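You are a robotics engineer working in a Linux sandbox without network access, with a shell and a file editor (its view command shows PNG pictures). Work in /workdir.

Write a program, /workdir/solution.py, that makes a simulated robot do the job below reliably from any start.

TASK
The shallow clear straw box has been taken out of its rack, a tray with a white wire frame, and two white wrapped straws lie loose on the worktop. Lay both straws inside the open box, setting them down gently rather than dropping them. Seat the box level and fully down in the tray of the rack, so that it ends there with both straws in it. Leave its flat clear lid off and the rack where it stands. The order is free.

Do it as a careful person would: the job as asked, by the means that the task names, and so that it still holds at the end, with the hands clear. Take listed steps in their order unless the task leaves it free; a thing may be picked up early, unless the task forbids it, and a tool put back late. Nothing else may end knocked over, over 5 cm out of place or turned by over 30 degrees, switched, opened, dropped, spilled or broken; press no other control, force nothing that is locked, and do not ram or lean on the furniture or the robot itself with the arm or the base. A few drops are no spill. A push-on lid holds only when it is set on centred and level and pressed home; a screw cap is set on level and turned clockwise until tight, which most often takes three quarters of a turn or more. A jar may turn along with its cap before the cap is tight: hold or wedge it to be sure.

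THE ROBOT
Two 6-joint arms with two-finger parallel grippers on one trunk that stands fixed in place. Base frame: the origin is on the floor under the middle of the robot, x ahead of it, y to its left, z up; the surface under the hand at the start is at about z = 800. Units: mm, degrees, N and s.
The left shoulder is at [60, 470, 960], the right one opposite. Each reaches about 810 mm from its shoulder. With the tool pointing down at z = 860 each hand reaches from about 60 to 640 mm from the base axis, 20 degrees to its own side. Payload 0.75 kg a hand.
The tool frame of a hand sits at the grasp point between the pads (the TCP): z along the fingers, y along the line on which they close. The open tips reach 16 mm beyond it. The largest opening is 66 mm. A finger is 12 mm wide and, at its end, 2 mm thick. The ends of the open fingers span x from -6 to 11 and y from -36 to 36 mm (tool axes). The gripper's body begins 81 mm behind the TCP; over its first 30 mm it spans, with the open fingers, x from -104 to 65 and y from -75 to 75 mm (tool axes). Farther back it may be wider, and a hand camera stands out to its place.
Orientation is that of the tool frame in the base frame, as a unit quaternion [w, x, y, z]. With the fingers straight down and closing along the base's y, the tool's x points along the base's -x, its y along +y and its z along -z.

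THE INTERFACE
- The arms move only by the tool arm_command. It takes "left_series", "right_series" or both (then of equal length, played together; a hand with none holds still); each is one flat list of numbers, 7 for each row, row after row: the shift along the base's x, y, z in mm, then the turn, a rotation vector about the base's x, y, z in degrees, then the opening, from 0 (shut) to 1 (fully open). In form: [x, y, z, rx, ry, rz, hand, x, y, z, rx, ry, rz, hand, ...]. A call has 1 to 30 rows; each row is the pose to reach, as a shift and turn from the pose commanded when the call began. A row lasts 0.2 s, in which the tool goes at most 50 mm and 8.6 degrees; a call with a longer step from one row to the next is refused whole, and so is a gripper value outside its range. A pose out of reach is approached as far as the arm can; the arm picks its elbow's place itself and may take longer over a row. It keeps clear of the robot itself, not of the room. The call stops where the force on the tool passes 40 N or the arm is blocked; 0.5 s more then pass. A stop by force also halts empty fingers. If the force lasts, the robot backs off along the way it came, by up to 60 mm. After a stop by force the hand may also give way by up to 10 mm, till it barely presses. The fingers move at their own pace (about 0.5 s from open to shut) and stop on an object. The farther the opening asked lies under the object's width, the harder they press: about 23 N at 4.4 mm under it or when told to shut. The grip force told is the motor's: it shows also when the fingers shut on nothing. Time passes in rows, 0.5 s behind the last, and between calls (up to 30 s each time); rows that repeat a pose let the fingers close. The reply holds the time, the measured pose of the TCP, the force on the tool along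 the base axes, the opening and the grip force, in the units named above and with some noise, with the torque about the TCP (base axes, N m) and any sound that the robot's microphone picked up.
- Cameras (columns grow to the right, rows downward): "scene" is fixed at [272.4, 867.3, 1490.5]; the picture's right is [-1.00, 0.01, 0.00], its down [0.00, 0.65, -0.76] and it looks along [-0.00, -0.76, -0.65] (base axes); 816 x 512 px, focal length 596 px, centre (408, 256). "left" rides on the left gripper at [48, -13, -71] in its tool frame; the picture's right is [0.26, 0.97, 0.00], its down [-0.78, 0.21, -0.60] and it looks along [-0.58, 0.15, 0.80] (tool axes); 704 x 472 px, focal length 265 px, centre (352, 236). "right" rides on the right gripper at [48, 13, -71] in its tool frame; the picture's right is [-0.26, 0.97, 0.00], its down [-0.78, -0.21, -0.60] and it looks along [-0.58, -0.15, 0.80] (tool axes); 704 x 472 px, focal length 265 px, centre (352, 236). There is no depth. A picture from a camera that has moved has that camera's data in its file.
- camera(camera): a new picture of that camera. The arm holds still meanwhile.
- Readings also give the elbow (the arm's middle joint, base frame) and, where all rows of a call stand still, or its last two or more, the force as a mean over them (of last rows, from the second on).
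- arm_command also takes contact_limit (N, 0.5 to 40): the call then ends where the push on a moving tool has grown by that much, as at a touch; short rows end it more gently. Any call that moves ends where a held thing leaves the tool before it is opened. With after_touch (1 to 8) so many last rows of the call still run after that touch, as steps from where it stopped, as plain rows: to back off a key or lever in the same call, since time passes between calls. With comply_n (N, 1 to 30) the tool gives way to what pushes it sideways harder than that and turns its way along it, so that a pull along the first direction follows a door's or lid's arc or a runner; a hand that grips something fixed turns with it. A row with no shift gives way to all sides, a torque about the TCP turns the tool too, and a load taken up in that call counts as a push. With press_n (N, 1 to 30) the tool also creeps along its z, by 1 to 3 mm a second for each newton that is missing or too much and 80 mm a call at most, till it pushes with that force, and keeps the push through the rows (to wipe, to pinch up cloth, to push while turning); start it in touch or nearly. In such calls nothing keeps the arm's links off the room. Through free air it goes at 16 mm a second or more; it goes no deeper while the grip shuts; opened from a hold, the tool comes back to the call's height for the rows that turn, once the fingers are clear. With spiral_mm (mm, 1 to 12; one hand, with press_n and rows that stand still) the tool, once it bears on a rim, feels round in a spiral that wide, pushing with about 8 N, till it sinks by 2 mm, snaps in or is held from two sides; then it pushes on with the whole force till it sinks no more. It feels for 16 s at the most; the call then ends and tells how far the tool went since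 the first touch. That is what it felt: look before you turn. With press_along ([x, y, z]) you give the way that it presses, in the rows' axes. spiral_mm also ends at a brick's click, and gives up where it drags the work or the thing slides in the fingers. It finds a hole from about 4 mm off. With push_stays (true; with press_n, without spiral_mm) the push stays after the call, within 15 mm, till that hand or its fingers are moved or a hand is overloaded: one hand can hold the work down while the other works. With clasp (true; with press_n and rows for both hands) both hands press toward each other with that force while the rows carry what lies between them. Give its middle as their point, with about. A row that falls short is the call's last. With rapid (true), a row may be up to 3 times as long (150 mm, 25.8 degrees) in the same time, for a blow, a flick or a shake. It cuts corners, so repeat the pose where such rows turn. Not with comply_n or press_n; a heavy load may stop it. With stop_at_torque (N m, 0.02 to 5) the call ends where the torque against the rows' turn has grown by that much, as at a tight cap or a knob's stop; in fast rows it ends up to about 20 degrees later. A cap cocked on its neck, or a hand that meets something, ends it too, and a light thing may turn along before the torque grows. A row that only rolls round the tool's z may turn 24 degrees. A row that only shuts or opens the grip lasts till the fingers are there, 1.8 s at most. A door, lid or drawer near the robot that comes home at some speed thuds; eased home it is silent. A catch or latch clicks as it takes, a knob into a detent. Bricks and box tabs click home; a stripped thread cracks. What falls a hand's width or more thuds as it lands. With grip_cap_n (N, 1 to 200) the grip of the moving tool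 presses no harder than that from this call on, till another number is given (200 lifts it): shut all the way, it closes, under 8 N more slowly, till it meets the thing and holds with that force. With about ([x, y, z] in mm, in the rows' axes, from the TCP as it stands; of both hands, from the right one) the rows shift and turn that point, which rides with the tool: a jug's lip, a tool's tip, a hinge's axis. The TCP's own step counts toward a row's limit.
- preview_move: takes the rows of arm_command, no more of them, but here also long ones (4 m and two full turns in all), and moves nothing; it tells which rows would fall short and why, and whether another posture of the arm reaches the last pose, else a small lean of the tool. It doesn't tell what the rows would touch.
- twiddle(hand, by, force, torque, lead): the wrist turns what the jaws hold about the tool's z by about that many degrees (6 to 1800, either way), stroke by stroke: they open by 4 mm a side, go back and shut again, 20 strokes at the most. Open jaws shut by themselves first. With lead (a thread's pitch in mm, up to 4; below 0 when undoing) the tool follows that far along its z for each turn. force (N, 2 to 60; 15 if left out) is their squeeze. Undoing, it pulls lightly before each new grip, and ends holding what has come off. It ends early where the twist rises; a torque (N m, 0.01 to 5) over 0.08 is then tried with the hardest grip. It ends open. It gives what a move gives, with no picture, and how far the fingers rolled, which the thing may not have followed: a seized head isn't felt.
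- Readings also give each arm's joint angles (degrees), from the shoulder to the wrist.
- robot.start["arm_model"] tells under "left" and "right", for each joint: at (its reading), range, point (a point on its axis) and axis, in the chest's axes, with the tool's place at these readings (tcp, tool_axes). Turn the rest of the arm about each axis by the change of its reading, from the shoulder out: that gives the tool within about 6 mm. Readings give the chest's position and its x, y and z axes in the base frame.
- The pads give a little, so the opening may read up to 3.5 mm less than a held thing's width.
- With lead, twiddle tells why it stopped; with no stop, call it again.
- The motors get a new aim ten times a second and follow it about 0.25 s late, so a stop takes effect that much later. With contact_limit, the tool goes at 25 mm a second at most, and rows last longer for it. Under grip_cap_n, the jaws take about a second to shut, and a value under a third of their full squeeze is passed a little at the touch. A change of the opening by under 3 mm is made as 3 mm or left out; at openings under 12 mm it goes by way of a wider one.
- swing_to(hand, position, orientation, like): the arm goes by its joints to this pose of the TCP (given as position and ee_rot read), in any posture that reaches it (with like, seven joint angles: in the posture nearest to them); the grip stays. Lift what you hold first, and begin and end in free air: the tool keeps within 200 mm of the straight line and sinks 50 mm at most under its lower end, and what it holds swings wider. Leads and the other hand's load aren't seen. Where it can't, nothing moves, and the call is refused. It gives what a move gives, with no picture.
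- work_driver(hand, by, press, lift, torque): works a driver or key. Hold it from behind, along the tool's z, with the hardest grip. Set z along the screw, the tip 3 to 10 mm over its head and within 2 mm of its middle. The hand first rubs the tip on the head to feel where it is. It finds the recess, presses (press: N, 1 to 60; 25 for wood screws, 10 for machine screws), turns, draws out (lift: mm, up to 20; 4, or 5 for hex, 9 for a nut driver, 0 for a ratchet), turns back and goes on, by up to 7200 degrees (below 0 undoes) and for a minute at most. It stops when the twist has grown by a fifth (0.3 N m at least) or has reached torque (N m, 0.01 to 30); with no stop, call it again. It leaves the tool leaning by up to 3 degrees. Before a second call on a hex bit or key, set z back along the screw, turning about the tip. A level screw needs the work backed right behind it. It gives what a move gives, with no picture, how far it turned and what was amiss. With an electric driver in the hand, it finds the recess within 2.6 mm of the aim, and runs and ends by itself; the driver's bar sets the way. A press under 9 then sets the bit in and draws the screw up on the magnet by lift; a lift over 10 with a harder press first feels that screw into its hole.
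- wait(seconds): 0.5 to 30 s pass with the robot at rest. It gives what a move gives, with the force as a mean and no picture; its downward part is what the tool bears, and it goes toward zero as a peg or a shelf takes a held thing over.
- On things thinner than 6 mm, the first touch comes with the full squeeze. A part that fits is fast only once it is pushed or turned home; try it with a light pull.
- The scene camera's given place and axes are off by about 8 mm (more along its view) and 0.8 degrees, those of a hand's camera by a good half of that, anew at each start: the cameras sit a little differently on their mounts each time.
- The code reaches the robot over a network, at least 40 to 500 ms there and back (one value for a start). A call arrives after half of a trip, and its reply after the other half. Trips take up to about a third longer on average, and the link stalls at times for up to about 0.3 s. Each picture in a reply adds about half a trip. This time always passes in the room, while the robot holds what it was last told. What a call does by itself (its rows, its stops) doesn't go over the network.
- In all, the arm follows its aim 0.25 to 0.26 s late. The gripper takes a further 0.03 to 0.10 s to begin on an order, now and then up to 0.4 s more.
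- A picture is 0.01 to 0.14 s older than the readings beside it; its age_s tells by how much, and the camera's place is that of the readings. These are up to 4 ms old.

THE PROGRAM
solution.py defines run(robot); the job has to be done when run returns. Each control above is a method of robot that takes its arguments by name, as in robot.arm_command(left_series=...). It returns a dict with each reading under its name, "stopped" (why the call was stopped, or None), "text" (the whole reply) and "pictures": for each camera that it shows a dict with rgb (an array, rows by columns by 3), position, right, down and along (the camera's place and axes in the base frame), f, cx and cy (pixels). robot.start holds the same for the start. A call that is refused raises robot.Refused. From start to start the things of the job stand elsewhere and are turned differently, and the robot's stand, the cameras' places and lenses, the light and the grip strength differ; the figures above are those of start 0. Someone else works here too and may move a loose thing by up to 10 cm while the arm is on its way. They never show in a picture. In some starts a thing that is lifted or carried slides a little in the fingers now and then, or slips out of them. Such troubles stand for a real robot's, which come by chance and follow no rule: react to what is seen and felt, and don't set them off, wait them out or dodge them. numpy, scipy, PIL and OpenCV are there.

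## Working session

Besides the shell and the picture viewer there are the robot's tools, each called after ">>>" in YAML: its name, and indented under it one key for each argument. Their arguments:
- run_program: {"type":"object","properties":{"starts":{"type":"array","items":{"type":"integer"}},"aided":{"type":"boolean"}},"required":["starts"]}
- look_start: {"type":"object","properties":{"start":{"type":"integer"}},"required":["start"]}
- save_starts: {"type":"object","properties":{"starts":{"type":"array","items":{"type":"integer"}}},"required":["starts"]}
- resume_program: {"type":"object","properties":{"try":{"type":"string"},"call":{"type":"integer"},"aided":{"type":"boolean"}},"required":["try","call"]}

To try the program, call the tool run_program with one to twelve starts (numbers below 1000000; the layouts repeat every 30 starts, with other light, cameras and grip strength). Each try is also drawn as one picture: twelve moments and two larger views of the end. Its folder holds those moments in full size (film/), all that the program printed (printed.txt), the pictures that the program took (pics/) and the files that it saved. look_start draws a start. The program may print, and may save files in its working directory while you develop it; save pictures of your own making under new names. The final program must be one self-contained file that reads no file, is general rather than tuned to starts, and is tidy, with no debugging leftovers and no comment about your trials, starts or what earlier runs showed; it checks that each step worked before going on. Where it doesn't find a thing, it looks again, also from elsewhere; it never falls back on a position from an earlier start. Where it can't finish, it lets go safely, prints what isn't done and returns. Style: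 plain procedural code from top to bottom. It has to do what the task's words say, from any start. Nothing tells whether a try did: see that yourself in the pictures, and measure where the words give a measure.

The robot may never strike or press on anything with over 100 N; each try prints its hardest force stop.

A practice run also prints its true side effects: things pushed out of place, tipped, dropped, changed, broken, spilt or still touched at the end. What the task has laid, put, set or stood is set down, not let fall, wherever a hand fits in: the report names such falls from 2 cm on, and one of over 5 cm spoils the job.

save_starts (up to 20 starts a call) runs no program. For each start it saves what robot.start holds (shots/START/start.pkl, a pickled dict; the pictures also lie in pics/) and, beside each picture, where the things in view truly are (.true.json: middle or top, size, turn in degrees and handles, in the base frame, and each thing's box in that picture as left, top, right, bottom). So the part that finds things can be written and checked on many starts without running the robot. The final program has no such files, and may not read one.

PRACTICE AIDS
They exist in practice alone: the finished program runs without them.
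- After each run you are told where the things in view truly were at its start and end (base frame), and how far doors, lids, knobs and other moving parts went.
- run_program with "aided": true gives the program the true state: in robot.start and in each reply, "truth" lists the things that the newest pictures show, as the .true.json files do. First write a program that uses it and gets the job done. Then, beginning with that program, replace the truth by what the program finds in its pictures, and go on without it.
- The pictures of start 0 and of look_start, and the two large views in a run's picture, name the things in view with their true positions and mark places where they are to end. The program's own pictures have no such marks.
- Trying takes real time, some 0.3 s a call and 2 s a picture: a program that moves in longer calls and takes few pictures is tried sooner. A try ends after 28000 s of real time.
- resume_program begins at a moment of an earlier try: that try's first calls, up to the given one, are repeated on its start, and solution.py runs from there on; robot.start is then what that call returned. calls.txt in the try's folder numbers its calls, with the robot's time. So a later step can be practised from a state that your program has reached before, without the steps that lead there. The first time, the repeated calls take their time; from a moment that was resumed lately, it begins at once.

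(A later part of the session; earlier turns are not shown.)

View /workdir/runs/061_start1/film.png

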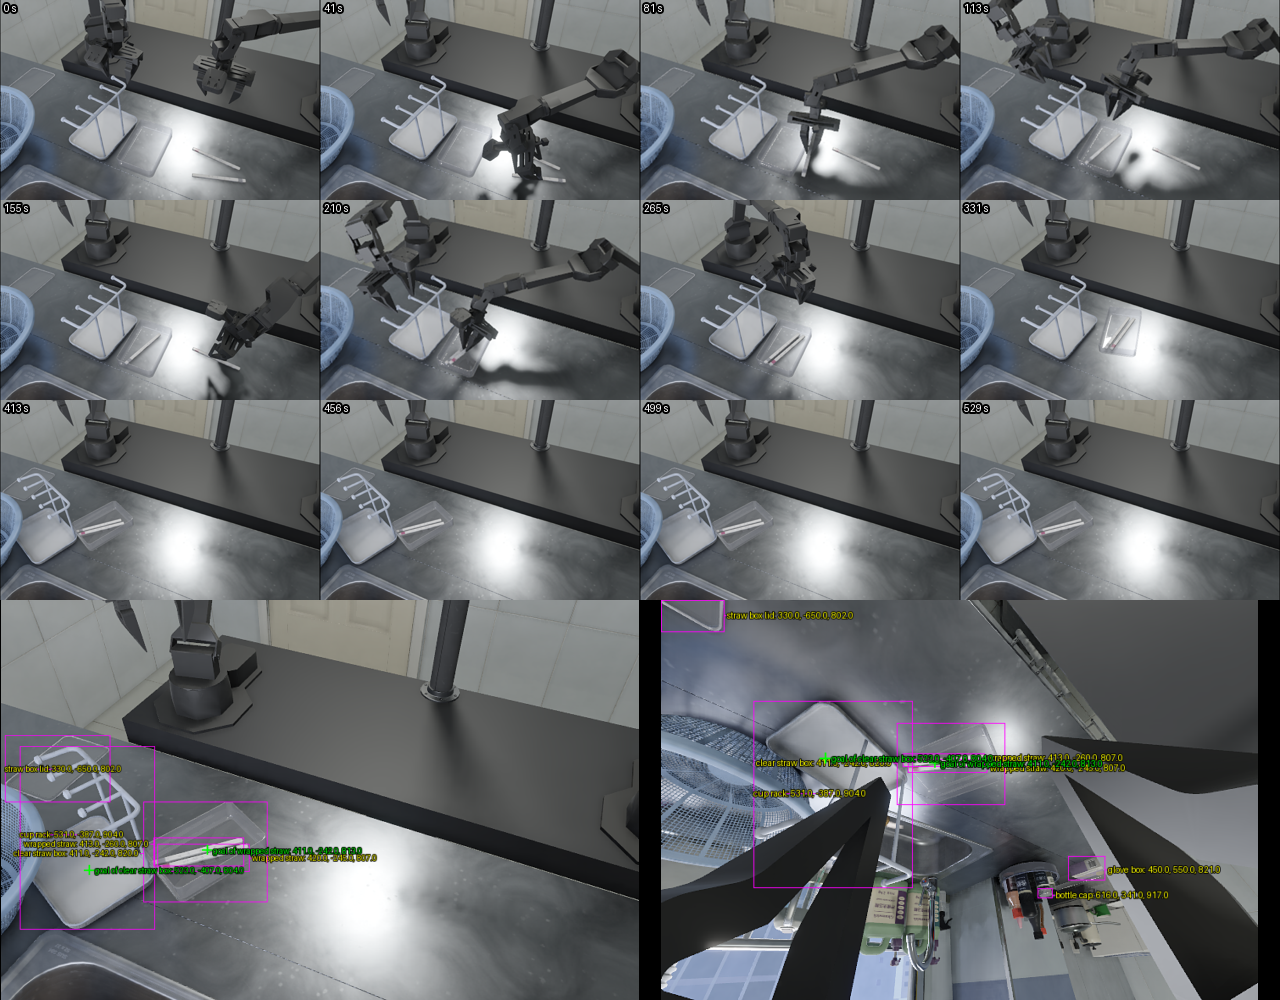

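```bash
cd /workdir && wc -l src/*.py && cat src/a_head.py
```

```text
  256 src/a_head.py
  398 src/b_vision.py
  206 src/c_plan.py
  163 src/d_move.py
  230 src/e_job.py
 1253 total
"""Lay two straws in the clear box and seat the box in the tray of its rack.

One Kalman filter holds the errors of the cameras and the arms together with the poses of the things.
Edge models of the things, fitted to the pictures, keep it up to date, and each move is planned from it.
Units are mm, degrees and N. A pose is (x, y, z, yaw, pitch, roll). A hand's frame is the tool frame
turned over, so that its z points up when the fingers point down; a thing's frame lies under its middle.
"""
from types import SimpleNamespace

import cv2
import numpy as np
from numpy.linalg import inv, norm
from scipy import ndimage
from scipy.spatial.transform import Rotation

HANDS = ("left", "right")
STRAWS = ("first straw", "second straw")
THINGS = ("rack", "box") + STRAWS

TABLE = 800.0
WORKTOP = np.array([[225.0, -400.0], [570.0, 500.0]])   # the free strip between the front edge and the sink
TRAY_FLOOR, BOX_FLOOR = 4.0, 4.0
OPEN = 66.0
TIP = 15.7                                              # reach of the fingertips beyond the TCP

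SHOULDER = {"left": np.array([60.0, 470.0, 960.0]), "right": np.array([60.0, -470.0, 960.0])}
UPPER_ARM, FOREARM, HAND = 305.9, 300.0, 199.7

# The rack's wires: two posts, the top bar and five pegs, which point to the open side (x).
WIRES = ([((-69, y, 4), (-69, y, 200)) for y in (-15, 85)] + [((-69, -65, 201), (-69, 137, 201))]
         + [((-69, y, 201), (0, y, 202)) for y in (-65, -15, 36, 85, 137)])

# Half width, half length and height of the outline by which a thing is sought.
OUTLINE = {"rack": (77.5, 100.5, 18.0), "box": (58.6, 87.7, 39.1), "straw": (5.6, 78.8, 4.2)}

# Where each part of the filter's state lies. An arm has six joint offsets and a shift of its base;
# its wobble is what these don't explain at the present posture.
PARTS = [("scene", 6)] + [(name, 6) for name in THINGS]
PARTS += [(f"{hand} {part}", size) for hand in HANDS
          for part, size in (("joints", 6), ("base", 3), ("wobble", 6), ("mount", 6))]
ENDS = np.cumsum([size for _, size in PARTS])
AT = {name: slice(end - size, end) for (name, size), end in zip(PARTS, ENDS)}
AT.update({hand: slice(AT[f"{hand} joints"].start, AT[f"{hand} wobble"].stop) for hand in HANDS})
WOBBLE = np.array([1.0, 1.0, 1.0, 0.15, 0.2, 0.2])


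class Setback(Exception):
    """A step did not work out."""


# ---------------------------------------------------------------- geometry

def frame(pose):
    """The 4 x 4 transforms of poses."""
    pose = np.asarray(pose, float)
    angles = np.radians(np.moveaxis(pose[..., 3:], -1, 0))
    (ca, cb, cc), (sa, sb, sc) = np.cos(angles), np.sin(angles)
    T = np.zeros(pose.shape[:-1] + (4, 4))
    T[..., 0, 0], T[..., 0, 1], T[..., 0, 2] = ca * cb, ca * sb * sc - sa * cc, ca * sb * cc + sa * sc
    T[..., 1, 0], T[..., 1, 1], T[..., 1, 2] = sa * cb, sa * sb * sc + ca * cc, sa * sb * cc - ca * sc
    T[..., 2, 0], T[..., 2, 1], T[..., 2, 2] = -sb, cb * sc, cb * cc
    T[..., :3, 3], T[..., 3, 3] = pose[..., :3], 1
    return T


def pose_of(T):
    """The poses of transforms."""
    angles = [np.arctan2(T[..., 1, 0], T[..., 0, 0]), -np.arcsin(np.clip(T[..., 2, 0], -1, 1)),
              np.arctan2(T[..., 2, 1], T[..., 2, 2])]
    return np.concatenate([T[..., :3, 3], np.degrees(np.stack(angles, -1))], -1)


def poses(*columns):
    """Poses from six columns, each a number or an array."""
    return np.stack(np.broadcast_arrays(*columns), -1).astype(float)


def carry(T, points):
    """Points (n x 3) carried by transforms."""
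    return points @ np.swapaxes(T[..., :3, :3], -1, -2) + T[..., None, :3, 3]


def wrap(angle, period=360):
    return (angle + period / 2) % period - period / 2


def corners(low, high):
    return np.array([[x, y, z] for x in (low[0], high[0]) for y in (low[1], high[1]) for z in (low[2], high[2])], float)


def beads(a, b, spacing):
    return np.linspace(a, b, int(norm(np.subtract(b, a)) / spacing) + 2)


def rim_beads(hx, hy, z):
    cut = min(12, hx)
    ends = np.array([(hx, hy - cut, z), (hx - cut, hy, z), (cut - hx, hy, z), (-hx, hy - cut, z)])
    ends = np.vstack([ends, ends * [-1, -1, 1]])
    return np.vstack([beads(a, b, 12)[:-1] for a, b in zip(ends, np.roll(ends, -1, 0))])


def kind(name):
    return name.split()[-1]


FLIP = frame([0, 0, 0, 0, 180, 0])


def links(hand, q):
    """The frames of upper arm, forearm and hand at the joint angles q."""
    q = np.moveaxis(q, -1, 0)
    upper = frame(poses(*SHOULDER[hand], q[0], q[1], 0))
    fore = upper @ frame(poses(0, 0, UPPER_ARM, 0, q[2], 0))
    return upper, fore, fore @ frame(poses(0, 0, FOREARM, q[3], q[4], 0)) @ frame(poses(0, 0, HAND, q[5], 180, 0))


def joints(hand, T):
    """The joint angles, elbow up, that bring a hand to T. The arm is straight where T is out of reach."""
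    x, y, z = np.moveaxis(T[..., :3, 3] + HAND * T[..., :3, 2] - SHOULDER[hand], -1, 0)
    span = np.sqrt(x * x + y * y + z * z)
    rise = np.arccos(np.clip((UPPER_ARM**2 + span**2 - FOREARM**2) / (2 * UPPER_ARM * span), -1, 1))
    bend = np.arccos(np.clip((span**2 - UPPER_ARM**2 - FOREARM**2) / (2 * UPPER_ARM * FOREARM), -1, 1))
    waist, lift, elbow = np.degrees([np.arctan2(y, x), np.arctan2(np.hypot(x, y), z) - rise, bend])
    M = np.swapaxes(frame(poses(0, 0, 0, waist, lift + elbow, 0)), -1, -2) @ T @ FLIP
    wrist = np.degrees([np.arctan2(M[..., 1, 2], M[..., 0, 2]), np.arccos(np.clip(M[..., 2, 2], -1, 1)),
                        np.arctan2(M[..., 2, 1], -M[..., 2, 0])])
    return poses(waist, lift, elbow, *wrist)


def arm_shapes(opening):
    """An arm as rounded boxes: the link (upper arm, forearm, hand), two corners and a radius. The fingertips come last."""
    half = opening / 2
    return [(0, (0, 0, 0), (0, 0, UPPER_ARM), 35), (1, (0, 0, 0), (0, 0, FOREARM), 30),
            (2, (0, 0, 130), (0, 0, 195), 37), (2, (-23, -66, 90), (23, 66, 98), 10),
            (2, (20, -15, 100), (100, 15, 135), 10), (2, (-56, -18, 70), (-30, 18, 85), 10),
            (2, (-16, half + 8, 32), (18, half + 24, 80), 6), (2, (-16, -half - 24, 32), (18, -half - 8, 80), 6),
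            (2, (-12, half, -TIP), (8, half + 7, 25), 0), (2, (-12, -half - 7, -TIP), (8, -half, 25), 0)]


# ---------------------------------------------------------------- the belief

def read_frame(reply, hand):
    """A hand's frame as the motors read it."""
    w, x, y, z = reply[f"{hand}_ee_rot"]
    T = np.eye(4)
    T[:3, :3], T[:3, 3] = Rotation.from_quat([x, y, z, w]).as_matrix(), reply[f"{hand}_position"]
    return T @ FLIP


def given_frame(picture):
    """A camera's frame as its picture gives it."""
    T = np.eye(4)
    T[:3, :3] = Rotation.from_matrix(np.stack([picture[k] for k in ("right", "down", "along")], 1)).as_matrix()
    T[:3, 3] = picture["position"]
    return T


def hand_frame(x, hand, q):
    """Where a hand truly is under the state x, when its joints read q."""
    T = links(hand, q + x[..., AT[f"{hand} joints"]])[2] @ frame(x[..., AT[f"{hand} wobble"]])
    T[..., :3, 3] += x[..., AT[f"{hand} base"]]
    return T


def joints_for(s, hand, pose):
    """What the joints have to read for a hand to be truly at these poses."""
    T = frame(pose) @ inv(frame(s.x[AT[f"{hand} wobble"]]))
    T[..., :3, 3] -= s.x[AT[f"{hand} base"]]
    return joints(hand, T) - s.x[AT[f"{hand} joints"]]


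def place(s, name, x=None):
    """The frame of a hand or a thing. The state of a held thing is its pose in the hand."""
    x = s.x if x is None else x
    if name in HANDS:
        return hand_frame(x, name, s.q[name])
    T = frame(x[..., AT[name]])
    return place(s, s.held[name], x) @ T if name in s.held else T


def camera_frame(s, camera, x):
    if camera == "scene":
        return s.mount[camera] @ frame(x[..., AT["scene"]])
    return place(s, camera, x) @ s.mount[camera] @ frame(x[..., AT[f"{camera} mount"]])


def slopes(function, x):
    """The Jacobian of a function of the state."""
    return (function(x + 1e-3 * np.eye(len(x))) - function(x)).T / 1e-3


def observe(s, misfit, sigma):
    """Take in the knowledge that a function of the state is zero, within sigma."""
    H = slopes(misfit, s.x)
    gain = s.P @ H.T @ inv(H @ s.P @ H.T + np.diag(np.square(sigma)))
    s.x, s.P = s.x - gain @ misfit(s.x), s.P - gain @ H @ s.P


def reset(x, P, part, value, sigma):
    """A copy of a state and its covariance with one part begun anew."""
    x, P = x.copy(), P.copy()
    x[AT[part]] = value
    P[AT[part]], P[:, AT[part]] = 0, 0
    P[AT[part], AT[part]] = np.diag(np.square(sigma))
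    return x, P


def doubt(s, part, sigma):
    s.P[AT[part], AT[part]] += np.diag(np.square(sigma))


def hold(s, name, holder):
    """From now on the thing rides with this hand or with the box; with None it lies by itself."""
    def relative(x):
        return (inv(place(s, holder, x)) if holder else np.eye(4)) @ place(s, name, x)

    pose = pose_of(relative(s.x))
    change = np.eye(len(s.x))
    change[AT[name]] = slopes(lambda x: wrap(pose_of(relative(x)) - pose), s.x)
    s.x[AT[name]], s.P = pose, change @ s.P @ change.T + 1e-6 * np.eye(len(s.x))
    s.held.pop(name, None)
    if holder:
        s.held[name] = holder


def carried(s, name):
    """Whether a thing is in a hand, or lies in a thing that is."""
    return name in HANDS or name in s.held and carried(s, s.held[name])


def within(s, name, outer):
    """A thing's pose in the frame of another."""
    return pose_of(inv(place(s, outer)) @ place(s, name))


def first_belief(robot):
    """All that is known before any picture is looked at."""
    start = robot.start
    s = SimpleNamespace(robot=robot, reply=start, x=np.zeros(ENDS[-1]), P=np.eye(ENDS[-1]), held={}, known=set(),
                        amiss=set(), handled=set(), adrift=set(), origin=None, stopovers=0, q={}, command={}, trim={}, opening={}, random=np.random.default_rng(0),
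                        mount={"scene": given_frame(start["pictures"]["scene"])})
    doubt(s, "scene", [7, 7, 10, 0, 0, 0])
    s.P[3:6, 3:6] *= 0.5**2
    for hand in HANDS:
        T = read_frame(start, hand)
        s.q[hand] = s.command[hand] = joints(hand, T)
        s.trim[hand], s.opening[hand] = np.zeros((2, 6)), OPEN
        s.mount[hand] = inv(T) @ given_frame(start["pictures"][hand])
        for part, sigma in (("joints", [1.5, 0.7, 0.7, 4, 2, 4]), ("base", [6, 6, 3]), ("wobble", WOBBLE),
                            ("mount", [3, 3, 6, 0.3, 0.3, 0.3])):
            s.x, s.P = reset(s.x, s.P, f"{hand} {part}", 0, sigma)
        observe(s, lambda x: place(s, hand, x)[..., :3, 3] - T[:3, 3], [4, 4, 2])
    s.first_P = s.P.copy()
    return s
```

```bash
cd /workdir && cat src/c_plan.py
```

```text
# ---------------------------------------------------------------- room to move

def obstacles(s, hand, load):
    """What a hand has to miss, as rows of: a ball's middle, its radius and the gap that counts as ample."""
    other = HANDS[1 - HANDS.index(hand)]
    frames = links(other, joints(other, place(s, other)))
    groups = [(carry(frames[link], np.unique(corners(low, high), axis=0) if link == 2 else beads(low, high, 50)), radius + 5, 35)
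              for link, low, high, radius in arm_shapes(OPEN)]
    balls = {"rack": [(np.vstack([beads(a, b, 14) for a, b in WIRES]), 5, 22), (rim_beads(77, 100, 17), 2, 4)],
             "box": [(rim_beads(58.6, 87.7, 38), 2, 8)], "straw": [(beads((0, -75, 3), (0, 75, 3), 12), -20, 30)]}
    for name in sorted(s.known - {load}):
        if s.held.get(name, "nothing") not in (hand, load):
            groups += [(carry(place(s, name), points), radius, ample) for points, radius, ample in balls[kind(name)]]
    return np.vstack([np.c_[points, [(radius, ample)] * len(points)] for points, radius, ample in groups]).astype(np.float32)


def room(s, hand, way, opening, load=None, grip=None):
    """How freely a hand stands at each pose, from 1 (ample room) through 0 (touching, or at a joint's limit)
    to less. A load is no obstacle to it; given the load's frame in the hand, grip, it needs room as well."""
    T = frame(way)
    q = joints_for(s, hand, way)
    wrist = T[:, :3, 3] + HAND * T[:, :3, 2] - SHOULDER[hand] - s.x[AT[f"{hand} base"]]
    free = np.min([np.ones(len(q)), (600 - norm(wrist, axis=1)) / 20, (norm(wrist[:, :2], axis=1) - 90) / 40,
                   (78 - q[:, 1]) / 5, (155 - q[:, 2]) / 10, (110 - np.abs(q[:, 3])) / 20, (q[:, 4] - 15) / 15,
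                   (122 - q[:, 4]) / 6, (170 - np.abs(q[:, 5])) / 10], 0)
    k = np.flatnonzero(free > -1)
    frames = list(links(hand, joints(hand, T[k])))
    shapes = arm_shapes(opening)
    if grip is not None:
        frames.append((T @ grip)[k])
        shapes.append((3, (-50, -79, 10), (50, 79, 30), 10) if load == "box" else (3, (-3, -76, 3), (3, 76, 3), 3))
    balls = obstacles(s, hand, load)
    local = [np.moveaxis(carry(inv(F).astype(np.float32), balls[:, :3]), -1, 0).copy() for F in frames]
    for link, low, high, radius in shapes:
        out = [np.abs(p - np.float32((a + b) / 2)) - np.float32((b - a) / 2) for p, a, b in zip(local[link], low, high)]
        gap = np.sqrt(sum(np.maximum(d, 0)**2 for d in out)) + np.minimum(np.maximum(np.maximum(*out[:2]), out[2]), 0)
        ample = np.maximum(balls[:, 4], 13 if link == 3 else 0)
        free[k] = np.minimum(free[k], np.min((gap - (radius + balls[:, 3])) / ample, 1))
        if link >= 2:
            x, y, z = np.moveaxis(carry(frames[link], corners(low, high)), -1, 0)
            clear = [np.maximum(x - 170, z - 826),                  # the robot's own platform
                     np.maximum(610 - x, z - 1060),                 # the sink and what stands beside it
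                     np.max([490 - x, y + 340, z - 920], 0)]
            if link == 2 and radius:
                clear.append(z - TABLE + 5)
            if "rack" not in s.known:
                clear.append(z - 1000)
            free[k] = np.minimum(free[k], (np.min(clear, (0, 2)) - radius) / 18)
    return free


def unwound(hand, pose):
    """Poses with the yaw counted as the wrist has to turn."""
    q, pose = joints(hand, frame(pose)), np.array(pose, float)
    pose[..., 3] += 360 * np.round((q[..., 0] - q[..., 5] - pose[..., 3]) / 360)
    return pose


def hand_pose(s, hand):
    return unwound(hand, pose_of(place(s, hand)))


def distance(a, b):
    return norm((np.asarray(a) - b) * [1, 1, 1, 1.5, 2, 2], axis=-1)


def route(s, hand, start, goal, opening, load=None, grip=None):
    """A way through three via points that keeps clear, the least room along it and its cost.
    A load stays level, low and over the worktop."""
    start, goal = unwound(hand, [start, goal])
    best = np.linspace(start, goal, 5)
    if load:
        best[2:4, 2] = best[:, 2].max()
    steps = np.linspace(0, 1, 13)[1:, None]
    spread = np.array([70, 70, 15, 25, 0, 0] if load else [70, 70, 70, 25, 8, 0])
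    for scale, count in ((0, 1), (1.4, 200), (1, 120), (0.7, 80), (0.5, 60), (0.3, 60), (0.2, 60), (0.1, 60)):
        ways = np.repeat(best[None], count, 0)
        nudge = s.random.normal(size=(count - 1, 3, 6)) * 0.7 + s.random.normal(size=(count - 1, 1, 6))
        ways[1:, 1:4] += scale * spread * nudge * s.random.random((count - 1, 1, 1))
        ways[:, :, 2] = np.maximum(ways[:, :, 2], min(start[2], goal[2]))
        points = (ways[:, :-1, None] + steps * np.diff(ways, axis=1)[:, :, None]).reshape(-1, 6)
        free = room(s, hand, points, opening, load, grip).reshape(count, -1)
        toll = 1 + 30 * (1 - free)**2 + 100 * (free < 0.2)
        if load:
            middle = (frame(points) @ grip)[:, :3, 3].reshape(count, -1, 3)
            toll += (middle[..., 2] - TABLE) / 25 + np.maximum(260 - middle[..., 0], 0) / 10
        costs = np.sum(toll * np.repeat(distance(ways[:, 1:], ways[:, :-1]), len(steps), 1), 1) / len(steps)
        k = costs.argmin()
        best, least = ways[k], free[k].min()
        if scale == 0 and (least > 0.95 and not load or distance(start, goal) < 40):
            break
    return best[1:], least, costs[k]


def viewpoint(s, hand, target, range_, near):
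    """A free pose, not far from near, in which the hand's camera has an open view of a point."""
    count = 1500
    way = poses(0, 0, 0, s.random.uniform(-180, 180, count), s.random.uniform(-45, 10, count), 0)
    way[::3, 3:] = near[3:]
    ranges = range_ * s.random.uniform(1, 1.7, count)
    eye = s.mount[hand][:3, 3]
    aims = eye + ranges[:, None] * poses(0, 0, 0, 0.33, s.random.uniform(-0.25, 0.25, count), -0.93)[:, 3:]
    way[:, :3] = target - (frame(way)[:, :3, :3] @ aims[..., None])[..., 0]
    way = unwound(hand, way)
    rays = carry(frame(way), eye[None])[:, 0] - target
    rays /= norm(rays, axis=1)[:, None]
    arm = obstacles(s, hand, None)
    arm = arm[(arm[:, 4] > 30) & (arm[:, 2] > target[2] + 70), :3] - target
    miss = np.sqrt(np.maximum(np.sum(arm**2, 1) - np.maximum(rays @ arm.T, 0)**2, 0)).min(1)
    cost = (10 * (1 - room(s, hand, way, OPEN)) + np.maximum(80 - miss, 0) / 25 + 2 * ranges / range_
            + 3 * (1 - rays[:, 2]) + distance(way, near) / 250)
    return way[cost.argmin()]


# ---------------------------------------------------------------- where to take hold and where to set down

# The openings for taking and for letting go, the lift that clears the rim of the thing's container,
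# the height of the hand's last look over its grip, and the range of a close look.
HANDLING = {"straw": SimpleNamespace(gape=30, release=19, lift=46, hover=45, range=210),
            "box": SimpleNamespace(gape=28, release=16, lift=34, hover=38, range=270)}


def holds(name):
    """The ways to take hold of a thing: its frames in the hand, and how awkward each is."""
    tilts = (0, -15, 15, -30, 30)
    if name == "box":
        pads = [[58.7, y, 29, yaw, tilt, 0, abs(y) / 40] for y in (0, -25, 25, -50, 50) for yaw in (90, -90) for tilt in tilts]
        pads += [[x, 87.7, 29, yaw, tilt, 0, 0.6 + abs(x) / 40] for x in (0, -25, 25) for yaw in (0, 180) for tilt in tilts]
        pads = np.vstack([pads, np.array(pads) * [-1, -1, 1, 1, 1, 1, 1] + [0, 0, 0, 180, 0, 0, 0]])
        to_hand = frame([3, 0, 6, 0, 0, 0])
    else:
        pads = np.array([[0, y, abs(tilt) / 12, yaw, tilt, 0, abs(y) / 25] for y in (0, -15, 15, -30, 30)
                         for yaw in (90, -90) for tilt in tilts])
        to_hand = frame([3, 0, TIP, 0, 0, 0])
    return inv(frame(pads[:, :6]) @ to_hand), pads[:, 6] + np.abs(pads[:, 4]) / 50


def goals(s, name):
    """The frames at which a thing may be set down, and how awkward each is."""
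    if name == "box":
        return place(s, "rack") @ frame([[3, 0, TRAY_FLOOR, turn, 0, 0] for turn in (0, 180)]), np.zeros(2)
    spots = np.array([[x, 0, BOX_FLOOR, skew + turn, 0, 0] for x in (0, -8, 8, -14, 14) for skew in (-20, 20) for turn in (0, 180)])
    frames, costs = place(s, "box") @ frame(spots), (14 - np.abs(spots[:, 0])) / 10
    spine = beads((0, -76, 0), (0, 76, 0), 4)
    for other in set(STRAWS) - {name}:
        gaps = norm(carry(frames, spine)[:, :, None] - carry(place(s, other), spine), axis=-1).min((1, 2))
        costs += np.maximum(24 - gaps, 0) / 4
    return frames, costs


def strain(s, hand, name, frames, grips):
    """The cost of having a thing at each of these frames (rows) in each of these grips (columns), there and
    lifted, and the hand's poses for that."""
    how = HANDLING[kind(name)]
    way = unwound(hand, pose_of(frames[:, None] @ inv(grips)))
    free = np.min([room(s, hand, way.reshape(-1, 6) + [0, 0, rise, 0, 0, 0], how.release, name)
                   for rise in (0, how.lift)], 0).reshape(way.shape[:2])
    return np.where(free > 0.2, 6 * (1 - free), np.inf), way


def plans(s, name, hands, frames, costs):
    """The ways to bring a thing to one of these frames, best first: cost, hand, grip and the frame's index."""
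    grips, awkward = holds(name)
    found = []
    for hand in hands:
        cost, way = strain(s, hand, name, np.concatenate([place(s, name)[None], frames]), grips)
        total = cost[0] + cost[1:] + awkward + costs[:, None] + distance(way[1:], way[0]) / 300
        total += distance(way[0], hand_pose(s, hand)) / 600
        found += [(total[k, g], hand, grips[g], k) for k, g in zip(*np.nonzero(np.isfinite(total)))]
    return sorted(found, key=lambda plan: plan[0])


def lifted(s, hand, name, T, grip):
    """The hand's pose when it holds a thing at carrying height over the frame T."""
    lift = HANDLING[kind(name)].lift if name == "box" or support(s, name, T[:2, 3]) > TABLE else 20
    return unwound(hand, pose_of(T @ inv(grip))) + [0, 0, lift, 0, 0, 0]


def choose(s, name, hands, frames, costs):
    """The best plan whose way is clear as well, or None."""
    checked = []
    for cost, hand, grip, k in plans(s, name, hands, frames, costs)[:6]:
        if checked and min(plan[0] for plan in checked) < cost + 1:
            break
        ends = [lifted(s, hand, name, T, grip) for T in (place(s, name), frames[k])]
        _, least, toll = route(s, hand, *ends, 0, name, grip)
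        if least > 0.15:
            checked.append((cost + toll / 1000, hand, grip, k))
    return min(checked, key=lambda plan: plan[0], default=None)


def stopovers(s):
    """Free spots on the worktop from which the box goes easily into the rack, and the cost of that."""
    spots = s.random.uniform([290, -250, TABLE, -90, 0, 0], [460, 300, TABLE, 90, 0, 0], (150, 6))
    rim = carry(inv(place(s, "rack")) @ frame(spots), rim_beads(60, 89, 0))
    frames = frame(spots[np.max(np.abs(rim[..., :2]) - [77, 100], 2).min(1) > 25])
    grips, awkward = holds("box")
    costs = np.full(len(frames), np.inf)
    for hand in HANDS:
        seating = strain(s, hand, "box", goals(s, "box")[0], grips)[0].min(0) + awkward
        good = np.argsort(seating)[:20]
        costs = np.minimum(costs, np.min(strain(s, hand, "box", frames, grips[good])[0] + seating[good], 1))
    good = np.argsort(costs)[:30]
    return frames[good], costs[good]
```

```bash
cd /workdir && cat src/d_move.py
```

```text
# ---------------------------------------------------------------- moving

def command_for(s, hand, q, lead=0):
    """The command that brings the joints to q against their sag and friction. lead is 1 or -1 for a joint
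    on its way up or down, and 0 for one at rest."""
    upper, fore = UPPER_ARM * np.sin(np.radians(q[1])), FOREARM * np.sin(np.radians(q[1] + q[2]))
    sag = np.array([0, 0.0032 * upper + 0.0024 * fore, 0.0015 * fore, 0, 0, 0])
    friction = np.array([0.13, 0.34 + 0.62 * abs(sag[1]), 0.44, 0.11, 0.24, 0.15])
    return q - sag + lead * friction + ((1 - lead) * s.trim[hand][0] + (1 + lead) * s.trim[hand][1]) / 2


def take_in(s, hand, reply):
    """Take in the readings after a hand's move. An arm's wobble is forgotten as its posture changes."""
    s.reply = reply
    for arm in HANDS:
        q, part = joints(arm, read_frame(reply, arm)), AT[f"{arm} wobble"]
        kept = np.exp(-norm((q - s.q[arm]) / [40, 40, 40, 80, 80, 160]))
        s.q[arm] = q
        s.x[part] *= kept
        s.P[part] *= kept
        s.P[:, part] *= kept
        doubt(s, f"{arm} wobble", WOBBLE * np.sqrt(1 - kept**2))
    if reply["stopped"]:
        s.command[hand] = command_for(s, hand, s.q[hand])
        s.adrift.add(hand)
        raise Setback(f"the {hand} arm was stopped: {reply['stopped']}")


def swing(s, hand, pose):
    """Move a hand to a pose close by. This fixes the commanded pose, from which all rows count."""
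    command = command_for(s, hand, joints_for(s, hand, pose))
    T = links(hand, command)[2] @ FLIP
    reply = s.robot.swing_to(hand=hand, position=T[:3, 3].tolist(), like=s.reply[f"{hand}_joint angles"],
                             orientation=np.roll(Rotation.from_matrix(T[:3, :3]).as_quat(), 1).tolist())
    s.command[hand] = command
    s.adrift.discard(hand)
    take_in(s, hand, reply)


def send(s, hand, commands, openings):
    """Play joint commands as rows of arm_command. The last opening holds from then on."""
    chain = [s.command[hand]]
    for q in commands:
        step = inv(links(hand, chain[-1])[2]) @ links(hand, q)[2]
        parts = max(norm(step[:3, 3]) / 45, np.degrees(Rotation.from_matrix(step[:3, :3]).magnitude()) / 7.8)
        chain += list(np.linspace(chain[-1], q, int(parts) + 2)[1:])
    openings = np.r_[openings, [openings[-1]] * len(chain)]
    s.opening[hand] = openings[-1]
    for first in range(1, len(chain), 30):
        T = links(hand, np.array(chain[first - 1:first + 30]))[2]
        turns = Rotation.from_matrix(T[1:, :3, :3] @ T[0, :3, :3].T).as_rotvec(degrees=True)
        rows = np.c_[T[1:, :3, 3] - T[0, :3, 3], turns, openings[first - 1:][:len(turns)] / OPEN]
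        reply = s.robot.arm_command(**{f"{hand}_series": rows.ravel().tolist()})
        s.command[hand] = chain[first - 1 + len(rows)]
        take_in(s, hand, reply)


def leads(s, hand, aims):
    """Which way each joint is going at each of these aims, from -1 to 1."""
    found = [np.zeros(6)]
    for step in np.diff(aims, axis=0, prepend=[s.q[hand]]):
        found.append(np.clip(found[-1] + step / 0.2, -1, 1))
    return found[1:]


def move(s, hand, way, pace=22.0):
    """Move a hand through poses in free air, pace mm in a row, and ease the push off at the end.
    What each joint misses by trims its later commands in that direction."""
    way = unwound(hand, np.vstack([hand_pose(s, hand), way]))
    legs = np.diff(way, axis=0)
    marks = np.cumsum(np.r_[0, np.maximum(norm(legs[:, :3], axis=1), 3.5 * norm(legs[:, 3:], axis=1)) + 1e-6])
    count = int(marks[-1] / pace) + 3
    steps = np.cumsum(np.min([np.ones(count), np.arange(1, count + 1) / 2, np.arange(count, 0, -1) / 3], 0))
    aims = joints_for(s, hand, np.stack([np.interp(steps / steps[-1] * marks[-1], marks, column) for column in way.T], 1))
    going = leads(s, hand, aims)
    commands = [command_for(s, hand, q, lead) for q, lead in zip(aims, going)]
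    send(s, hand, commands + [commands[-1]] * 2 + [command_for(s, hand, aims[-1])], [s.opening[hand]])
    if distance(way[-1], hand_pose(s, hand)) > 30:
        s.adrift.add(hand)
        raise Setback(f"the {hand} arm does not get where it is sent")
    s.trim[hand] += 0.35 * np.clip(aims[-1] - s.q[hand], -0.5, 0.5) * [1 - going[-1], 1 + going[-1]]


def settle(s, hand, pose, tolerance=2.0):
    """Move to a pose close by, and correct until the hand is there."""
    for _ in range(3):
        if distance(unwound(hand, pose), hand_pose(s, hand)) > tolerance:
            move(s, hand, [pose], pace=10)


def touch_down(s, hand, pose):
    """Lower a hand in small steps toward a pose and a little beyond, until it lags or the force rises,
    and take the push off again. Well above the pose it takes twice as much, since the joints stick at times."""
    depths = np.arange(pose[2] - hand_pose(s, hand)[2] + 3, 9, 1.1)
    aims = joints_for(s, hand, pose - poses(0, 0, depths, 0, 0, 0))
    lags, pushes = [], []
    for depth, q, lead in zip(depths, aims, leads(s, hand, aims)):
        send(s, hand, [command_for(s, hand, q, lead)], [s.opening[hand]])
        height = hand_pose(s, hand)[2] - pose[2]
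        lags.append(height + depth)
        pushes.append(s.reply[f"{hand}_ft_force"][2])
        signs = [(lags[-1] - min(lags[-8:])) / 2.2, (pushes[-1] - max(np.median(pushes[-6:]), 4)) / 3.5]
        if max(signs) > (2 if height > 2.5 else 1):
            break
    send(s, hand, [command_for(s, hand, s.q[hand])], [s.opening[hand]])


def lift_off(s, hand):
    """Raise the fingertips just enough that they don't drag."""
    start = hand_pose(s, hand)
    for height in np.arange(1.2, 5, 0.5):
        if hand_pose(s, hand)[2] < start[2] + 0.8:
            move(s, hand, [start + [0, 0, height, 0, 0, 0]], pace=10)


def fingers(s, hand, opening):
    send(s, hand, [s.command[hand]] * (6 if opening == 0 else 2), [opening])


def pinch(s, hand):
    """Close the fingers on a straw, which a full grip would crush. The jaws squeeze on for as long as they stand
    wider than asked. So they make one short step into the straw and are at once asked for more than its width,
    by too little for them to follow. The arm's command dithers, so that no row waits for the fingers."""
    for step, rest in ((9.5, 11.6), (7.5, 9.7)):
        fingers(s, hand, 13)
        send(s, hand, s.command[hand] + np.outer([1, 0, 1, 0], [0, -0.15, 0, 0, 0.15, 0]), [step, rest])
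        if s.reply[f"{hand}_grasp_force"] > 0.8:
            return


def travel(s, hand, goal, load=None):
    """Move a hand to a pose along a clear way."""
    if hand in s.adrift:
        swing(s, hand, hand_pose(s, hand))
    start = hand_pose(s, hand)
    grip = frame(s.x[AT[load]]) if load else None
    opening = s.reply[f"{hand}_opening"]
    at_ends = room(s, hand, np.array([start, goal]), opening, load, grip)
    for wanted in (0.5, 0.35, 0.2, 0.1):
        way, least, _ = route(s, hand, start, goal, opening, load, grip)
        if least > min(wanted, at_ends[0] - 0.05, max(at_ends[1] - 0.05, 0.1)):
            return move(s, hand, way, pace=22 if least > 0.7 else 12)
    raise Setback(f"there is no clear way for the {hand} hand")


def park(s, hand):
    """Take a hand out of the way, to where its camera overlooks the worktop."""
    side = 1 if hand == "left" else -1
    pose = np.array([230, 400 * side, 1090, -55 * side, -15, 0])
    if distance(pose, hand_pose(s, hand)) > 30:
        travel(s, hand, pose)
    if s.opening[hand] < OPEN:
        fingers(s, hand, OPEN)


def rise(s, hand, height):
    """Lift a hand straight up, or as near to that as there is room for."""
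    start = hand_pose(s, hand)
    ends = start + [[x, y, z, 0, 0, 0] for z in (height, 0.7 * height) for x in (0, -8, 8) for y in (0, -8, 8)]
    free = room(s, hand, ends, s.reply[f"{hand}_opening"])
    move(s, hand, [ends[np.argmax(np.minimum(free, 0.5))]], pace=10)
```

```bash
cd /workdir && cat src/e_job.py
```

```text
# ---------------------------------------------------------------- the job

def inside(s, straw):
    """Whether a straw lies in the box, all of it under the rim."""
    T = frame(within(s, straw, "box"))
    return bool(np.all(np.abs(T[:2, 3]) < [55, 45]) and T[2, 3] + 76 * abs(T[2, 1]) < 28)


def seated(s):
    """Whether the box stands level on the tray's floor."""
    feet = carry(frame(within(s, "box", "rack")), corners((-55, -84, 0), (55, 84, 0)))
    return bool(np.all(np.abs(feet - [0, 0, TRAY_FLOOR]) < [72, 94, 6]))


def still_to_do(s):
    """The things that aren't known to be where they belong."""
    straws = [straw for straw in STRAWS if not ({straw, "box"} <= s.known and inside(s, straw))]
    return straws + ["box"] * (not ({"box", "rack"} <= s.known and seated(s)))


def sort_straws(s):
    """Straws that lie in the box go where the box goes."""
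    for straw in STRAWS:
        if {straw, "box"} <= s.known and s.held.get(straw) not in HANDS:
            hold(s, straw, "box" if inside(s, straw) else None)


def inspect(s, name, hand, near=None):
    """Look closely at where a thing is believed to be. Tells whether it was seen."""
    target = place(s, name)[:3, 3] + [0, 0, 20]
    travel(s, hand, viewpoint(s, hand, target, HANDLING[kind(name)].range, hand_pose(s, hand) if near is None else near))
    if s.opening[hand] < OPEN:
        fingers(s, hand, OPEN)
    seen = look(s, [hand], hunt=[name])
    sort_straws(s)
    return name in seen


def survey(s):
    """Park the hands and find all things; for those that don't show, look again from along the worktop."""
    for hand in HANDS:
        park(s, hand)
    missing = set(THINGS).difference(look(s, HANDS, hunt=THINGS), s.held)
    for hand, x, y in (("left", 400, 50), ("left", 400, 250), ("right", 380, -180), ("left", 330, 380), ("left", 480, 180)):
        if missing:
            s.known -= missing - {"rack"}
            travel(s, hand, viewpoint(s, hand, np.array([x, y, TABLE]), 300, hand_pose(s, hand)))
            missing = missing.difference(look(s, [hand], hunt=missing))
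            park(s, hand)
    sort_straws(s)
    if missing:
        raise Setback("not found: " + ", ".join(sorted(missing)))


def gripped(s, hand, name):
    if name == "box":
        return 0.3 < s.reply[f"{hand}_opening"] < 8
    return s.reply[f"{hand}_grasp_force"] > 0.8


def check_grip(s, hand, name):
    if not gripped(s, hand, name):
        raise Setback(f"the {name} is not between the fingers")


def pick_up(s, name, hand, grip):
    """Take a thing in this grip, after a close look at it, and lift it."""
    how = HANDLING[kind(name)]
    up = np.array([0, 0, how.hover, 0, 0, 0])

    def grasp():
        return unwound(hand, pose_of(place(s, name) @ inv(grip)))

    planned = grasp()
    seen = inspect(s, name, hand, planned + up)
    for _ in range(3):
        if not seen or distance(grasp(), planned) > 25:
            raise Setback(f"the {name} is no longer where it was")
        travel(s, hand, grasp() + up)
        seen = look(s, [hand], hunt=[name]).get(name, ())
        if hand in seen and distance(grasp() + up, hand_pose(s, hand)) < 14:
            break
    else:
        raise Setback(f"the {hand} hand does not get over the {name}")
    if name in STRAWS:
        fingers(s, hand, 0)                             # from shut, the jaws go by whole millimetres
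    fingers(s, hand, how.gape)
    settle(s, hand, grasp() + 0.6 * up)
    s.handled.add(name)
    if name == "box":
        settle(s, hand, grasp())
        fingers(s, hand, 0)
    else:
        settle(s, hand, grasp() + 0.25 * up)
        touch_down(s, hand, grasp())
        lift_off(s, hand)
        pinch(s, hand)
    check_grip(s, hand, name)
    s.origin = place(s, name)
    hold(s, name, hand)
    doubt(s, name, [1, 6, 1, 4, 1, 1.5])                # closing has centred the thing between the pads and turned it in line
    observe(s, lambda x: pose_of(frame(x[..., AT[name]]) @ inv(grip))[..., [1, 3]], [0.7, 0.7])
    move(s, hand, [lifted(s, hand, name, place(s, name), frame(s.x[AT[name]]))], pace=8)
    check_grip(s, hand, name)


def loosen(s, name, much):
    """Allow for a held thing's sliding and turning between the pads."""
    grip = frame(s.x[AT[name]])
    slides = np.diag([5, 0.5, 3, 0.7, 4, 2 if name == "box" else 0.1]) * much
    change = wrap(pose_of(frame(1e-3 * slides) @ grip) - s.x[AT[name]]) / 1e-3
    s.P[AT[name], AT[name]] += change.T @ change


def line_up(s, name, hand, spot, base):
    """Bring the held thing over a spot in the frame of base, and correct by sight until it is there.
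    The other hand lends its camera."""
    helper = HANDS[1 - HANDS.index(hand)]

    def above():
        return lifted(s, hand, name, place(s, base) @ spot, frame(s.x[AT[name]]))

    seen = ()
    for attempt in range(6):
        if attempt == 0 or distance(above(), hand_pose(s, hand)) > 20:
            travel(s, hand, above(), name)
        settle(s, hand, above(), 3)
        check_grip(s, hand, name)
        if base not in seen or name not in seen:
            target = place(s, name)[:3, 3] + [0, 0, 20 * (name == "box")]
            travel(s, helper, viewpoint(s, helper, target, HANDLING["box"].range, hand_pose(s, helper)))
        loosen(s, name, 0.3 if name in seen else 1)
        seen = look(s, [hand, helper], hunt=[] if base in seen else [base])
        if base in seen and (name in seen or attempt > 1) and distance(above(), hand_pose(s, hand)) < 7:
            return settle(s, hand, above())
    raise Setback(f"the {name} does not get over its place")


def set_down(s, name, hand, T):
    """Lower the held thing until it rests at the frame T, and let go."""
    pose = unwound(hand, pose_of(T @ inv(frame(s.x[AT[name]]))))
    if room(s, hand, pose[None], HANDLING[kind(name)].release, name)[0] < 0:
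        raise Setback(f"there is no room to set the {name} down")
    settle(s, hand, pose + [0, 0, 10, 0, 0, 0], 2.5)
    touch_down(s, hand, pose - [0, 0, 1, 0, 0, 0])
    check_grip(s, hand, name)
    let_go(s, hand)


def let_go(s, hand):
    """Open the fingers a little and lift them clear. What they held lies below them, or has to be sought."""
    opening = max(s.reply[f"{hand}_opening"], s.opening[hand]) + 8
    for name in [name for name in THINGS if s.held.get(name) == hand]:
        hold(s, name, None)
        x, y, _, yaw, _, _ = s.x[AT[name]]
        rest = [x, y, support(s, name, (x, y)), yaw, 0, 0]
        s.x, s.P = reset(s.x, s.P, name, rest, [3, 3, 0.5, 2, 0.4, 0.4])
        opening = max(opening, HANDLING[kind(name)].release)
        if not gripped(s, hand, name):
            s.known.discard(name)
        for straw in [straw for straw in STRAWS if s.held.get(straw) == name]:
            doubt(s, straw, np.array([1, 1, 0, 0.7, 0, 0]) * (1 if name in s.known else 8))
    fingers(s, hand, min(opening, OPEN))
    if hand_pose(s, hand)[2] < TABLE + 75:
        rise(s, hand, TABLE + 80 - hand_pose(s, hand)[2])


def transfer(s, name):
    """Take a straw into the box, or the box into the tray or, failing that, to a spot from which it gets there."""
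    base = "rack" if name == "box" else "box"
    frames, costs = goals(s, name)
    plan = choose(s, name, HANDS, frames, costs)
    if name == "box" and (plan is None or plan[0] > 6 + 2 * s.stopovers):
        spots, onward = stopovers(s)
        detour = choose(s, name, HANDS, spots, onward + 3)
        if detour and (plan is None or detour[0] < plan[0]):
            plan, frames = detour, spots
            s.stopovers += 1
    if plan is None:
        raise Setback(f"there is no way to take the {name} where it belongs")
    _, hand, grip, k = plan
    spot = inv(place(s, base)) @ frames[k]
    pick_up(s, name, hand, grip)
    line_up(s, name, hand, spot, base)
    set_down(s, name, hand, place(s, base) @ spot)
    inspect(s, name, hand)


def recover(s):
    """Put back whatever a hand still holds or, if that has failed, set it down where it is. Open the hands."""
    for hand in HANDS:
        for name in THINGS:
            if s.held.get(name) == hand and gripped(s, hand, name):
                origin, s.origin = s.origin, None
                if origin is not None:
                    travel(s, hand, lifted(s, hand, name, origin, frame(s.x[AT[name]])), name)
                height = place(s, name)[2, 3] - support(s, name, place(s, name)[:2, 3])
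                touch_down(s, hand, hand_pose(s, hand) - [0, 0, height, 0, 0, 0])
        if s.opening[hand] < OPEN:
            let_go(s, hand)


def draw_back(s):
    """Take the hands up and toward their shoulders, away from whatever stands on the worktop."""
    for hand in HANDS:
        q = s.q[hand]
        if q[2] < 12:                                   # tipping the wrist first makes a straight elbow fold the right way
            straight = q + q[2] * np.array([0, 0.5, -1, 0, 0.5, 0])
            send(s, hand, straight + [[0, 0, 0, 0, 7, 0], [0, -5, 8, 0, 3, 0], [0, -11, 16, 0, -3, 0]], [OPEN])
        start = hand_pose(s, hand)
        inward = (SHOULDER[hand] - start[:3])[:2]
        swing(s, hand, start + [*(50 * inward / norm(inward)), np.clip(1080 - start[2], 0, 45), 0, 0, 0])


def run(robot):
    s = first_belief(robot)
    for hand in HANDS:
        fit_fingers(s, hand, robot.start["pictures"][hand])
    draw_back(s)
    for rounds_left in range(14, -1, -1):
        try:
            recover(s)
            survey(s)
            if not still_to_do(s):
                break
            if rounds_left > 1:
                transfer(s, still_to_do(s)[0])
        except (Setback, robot.Refused) as setback:
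            print("Setback:", setback)
    print("Not done: " + ", ".join(still_to_do(s)) if still_to_do(s) else "Both straws lie in the box, and the box is seated.")
```

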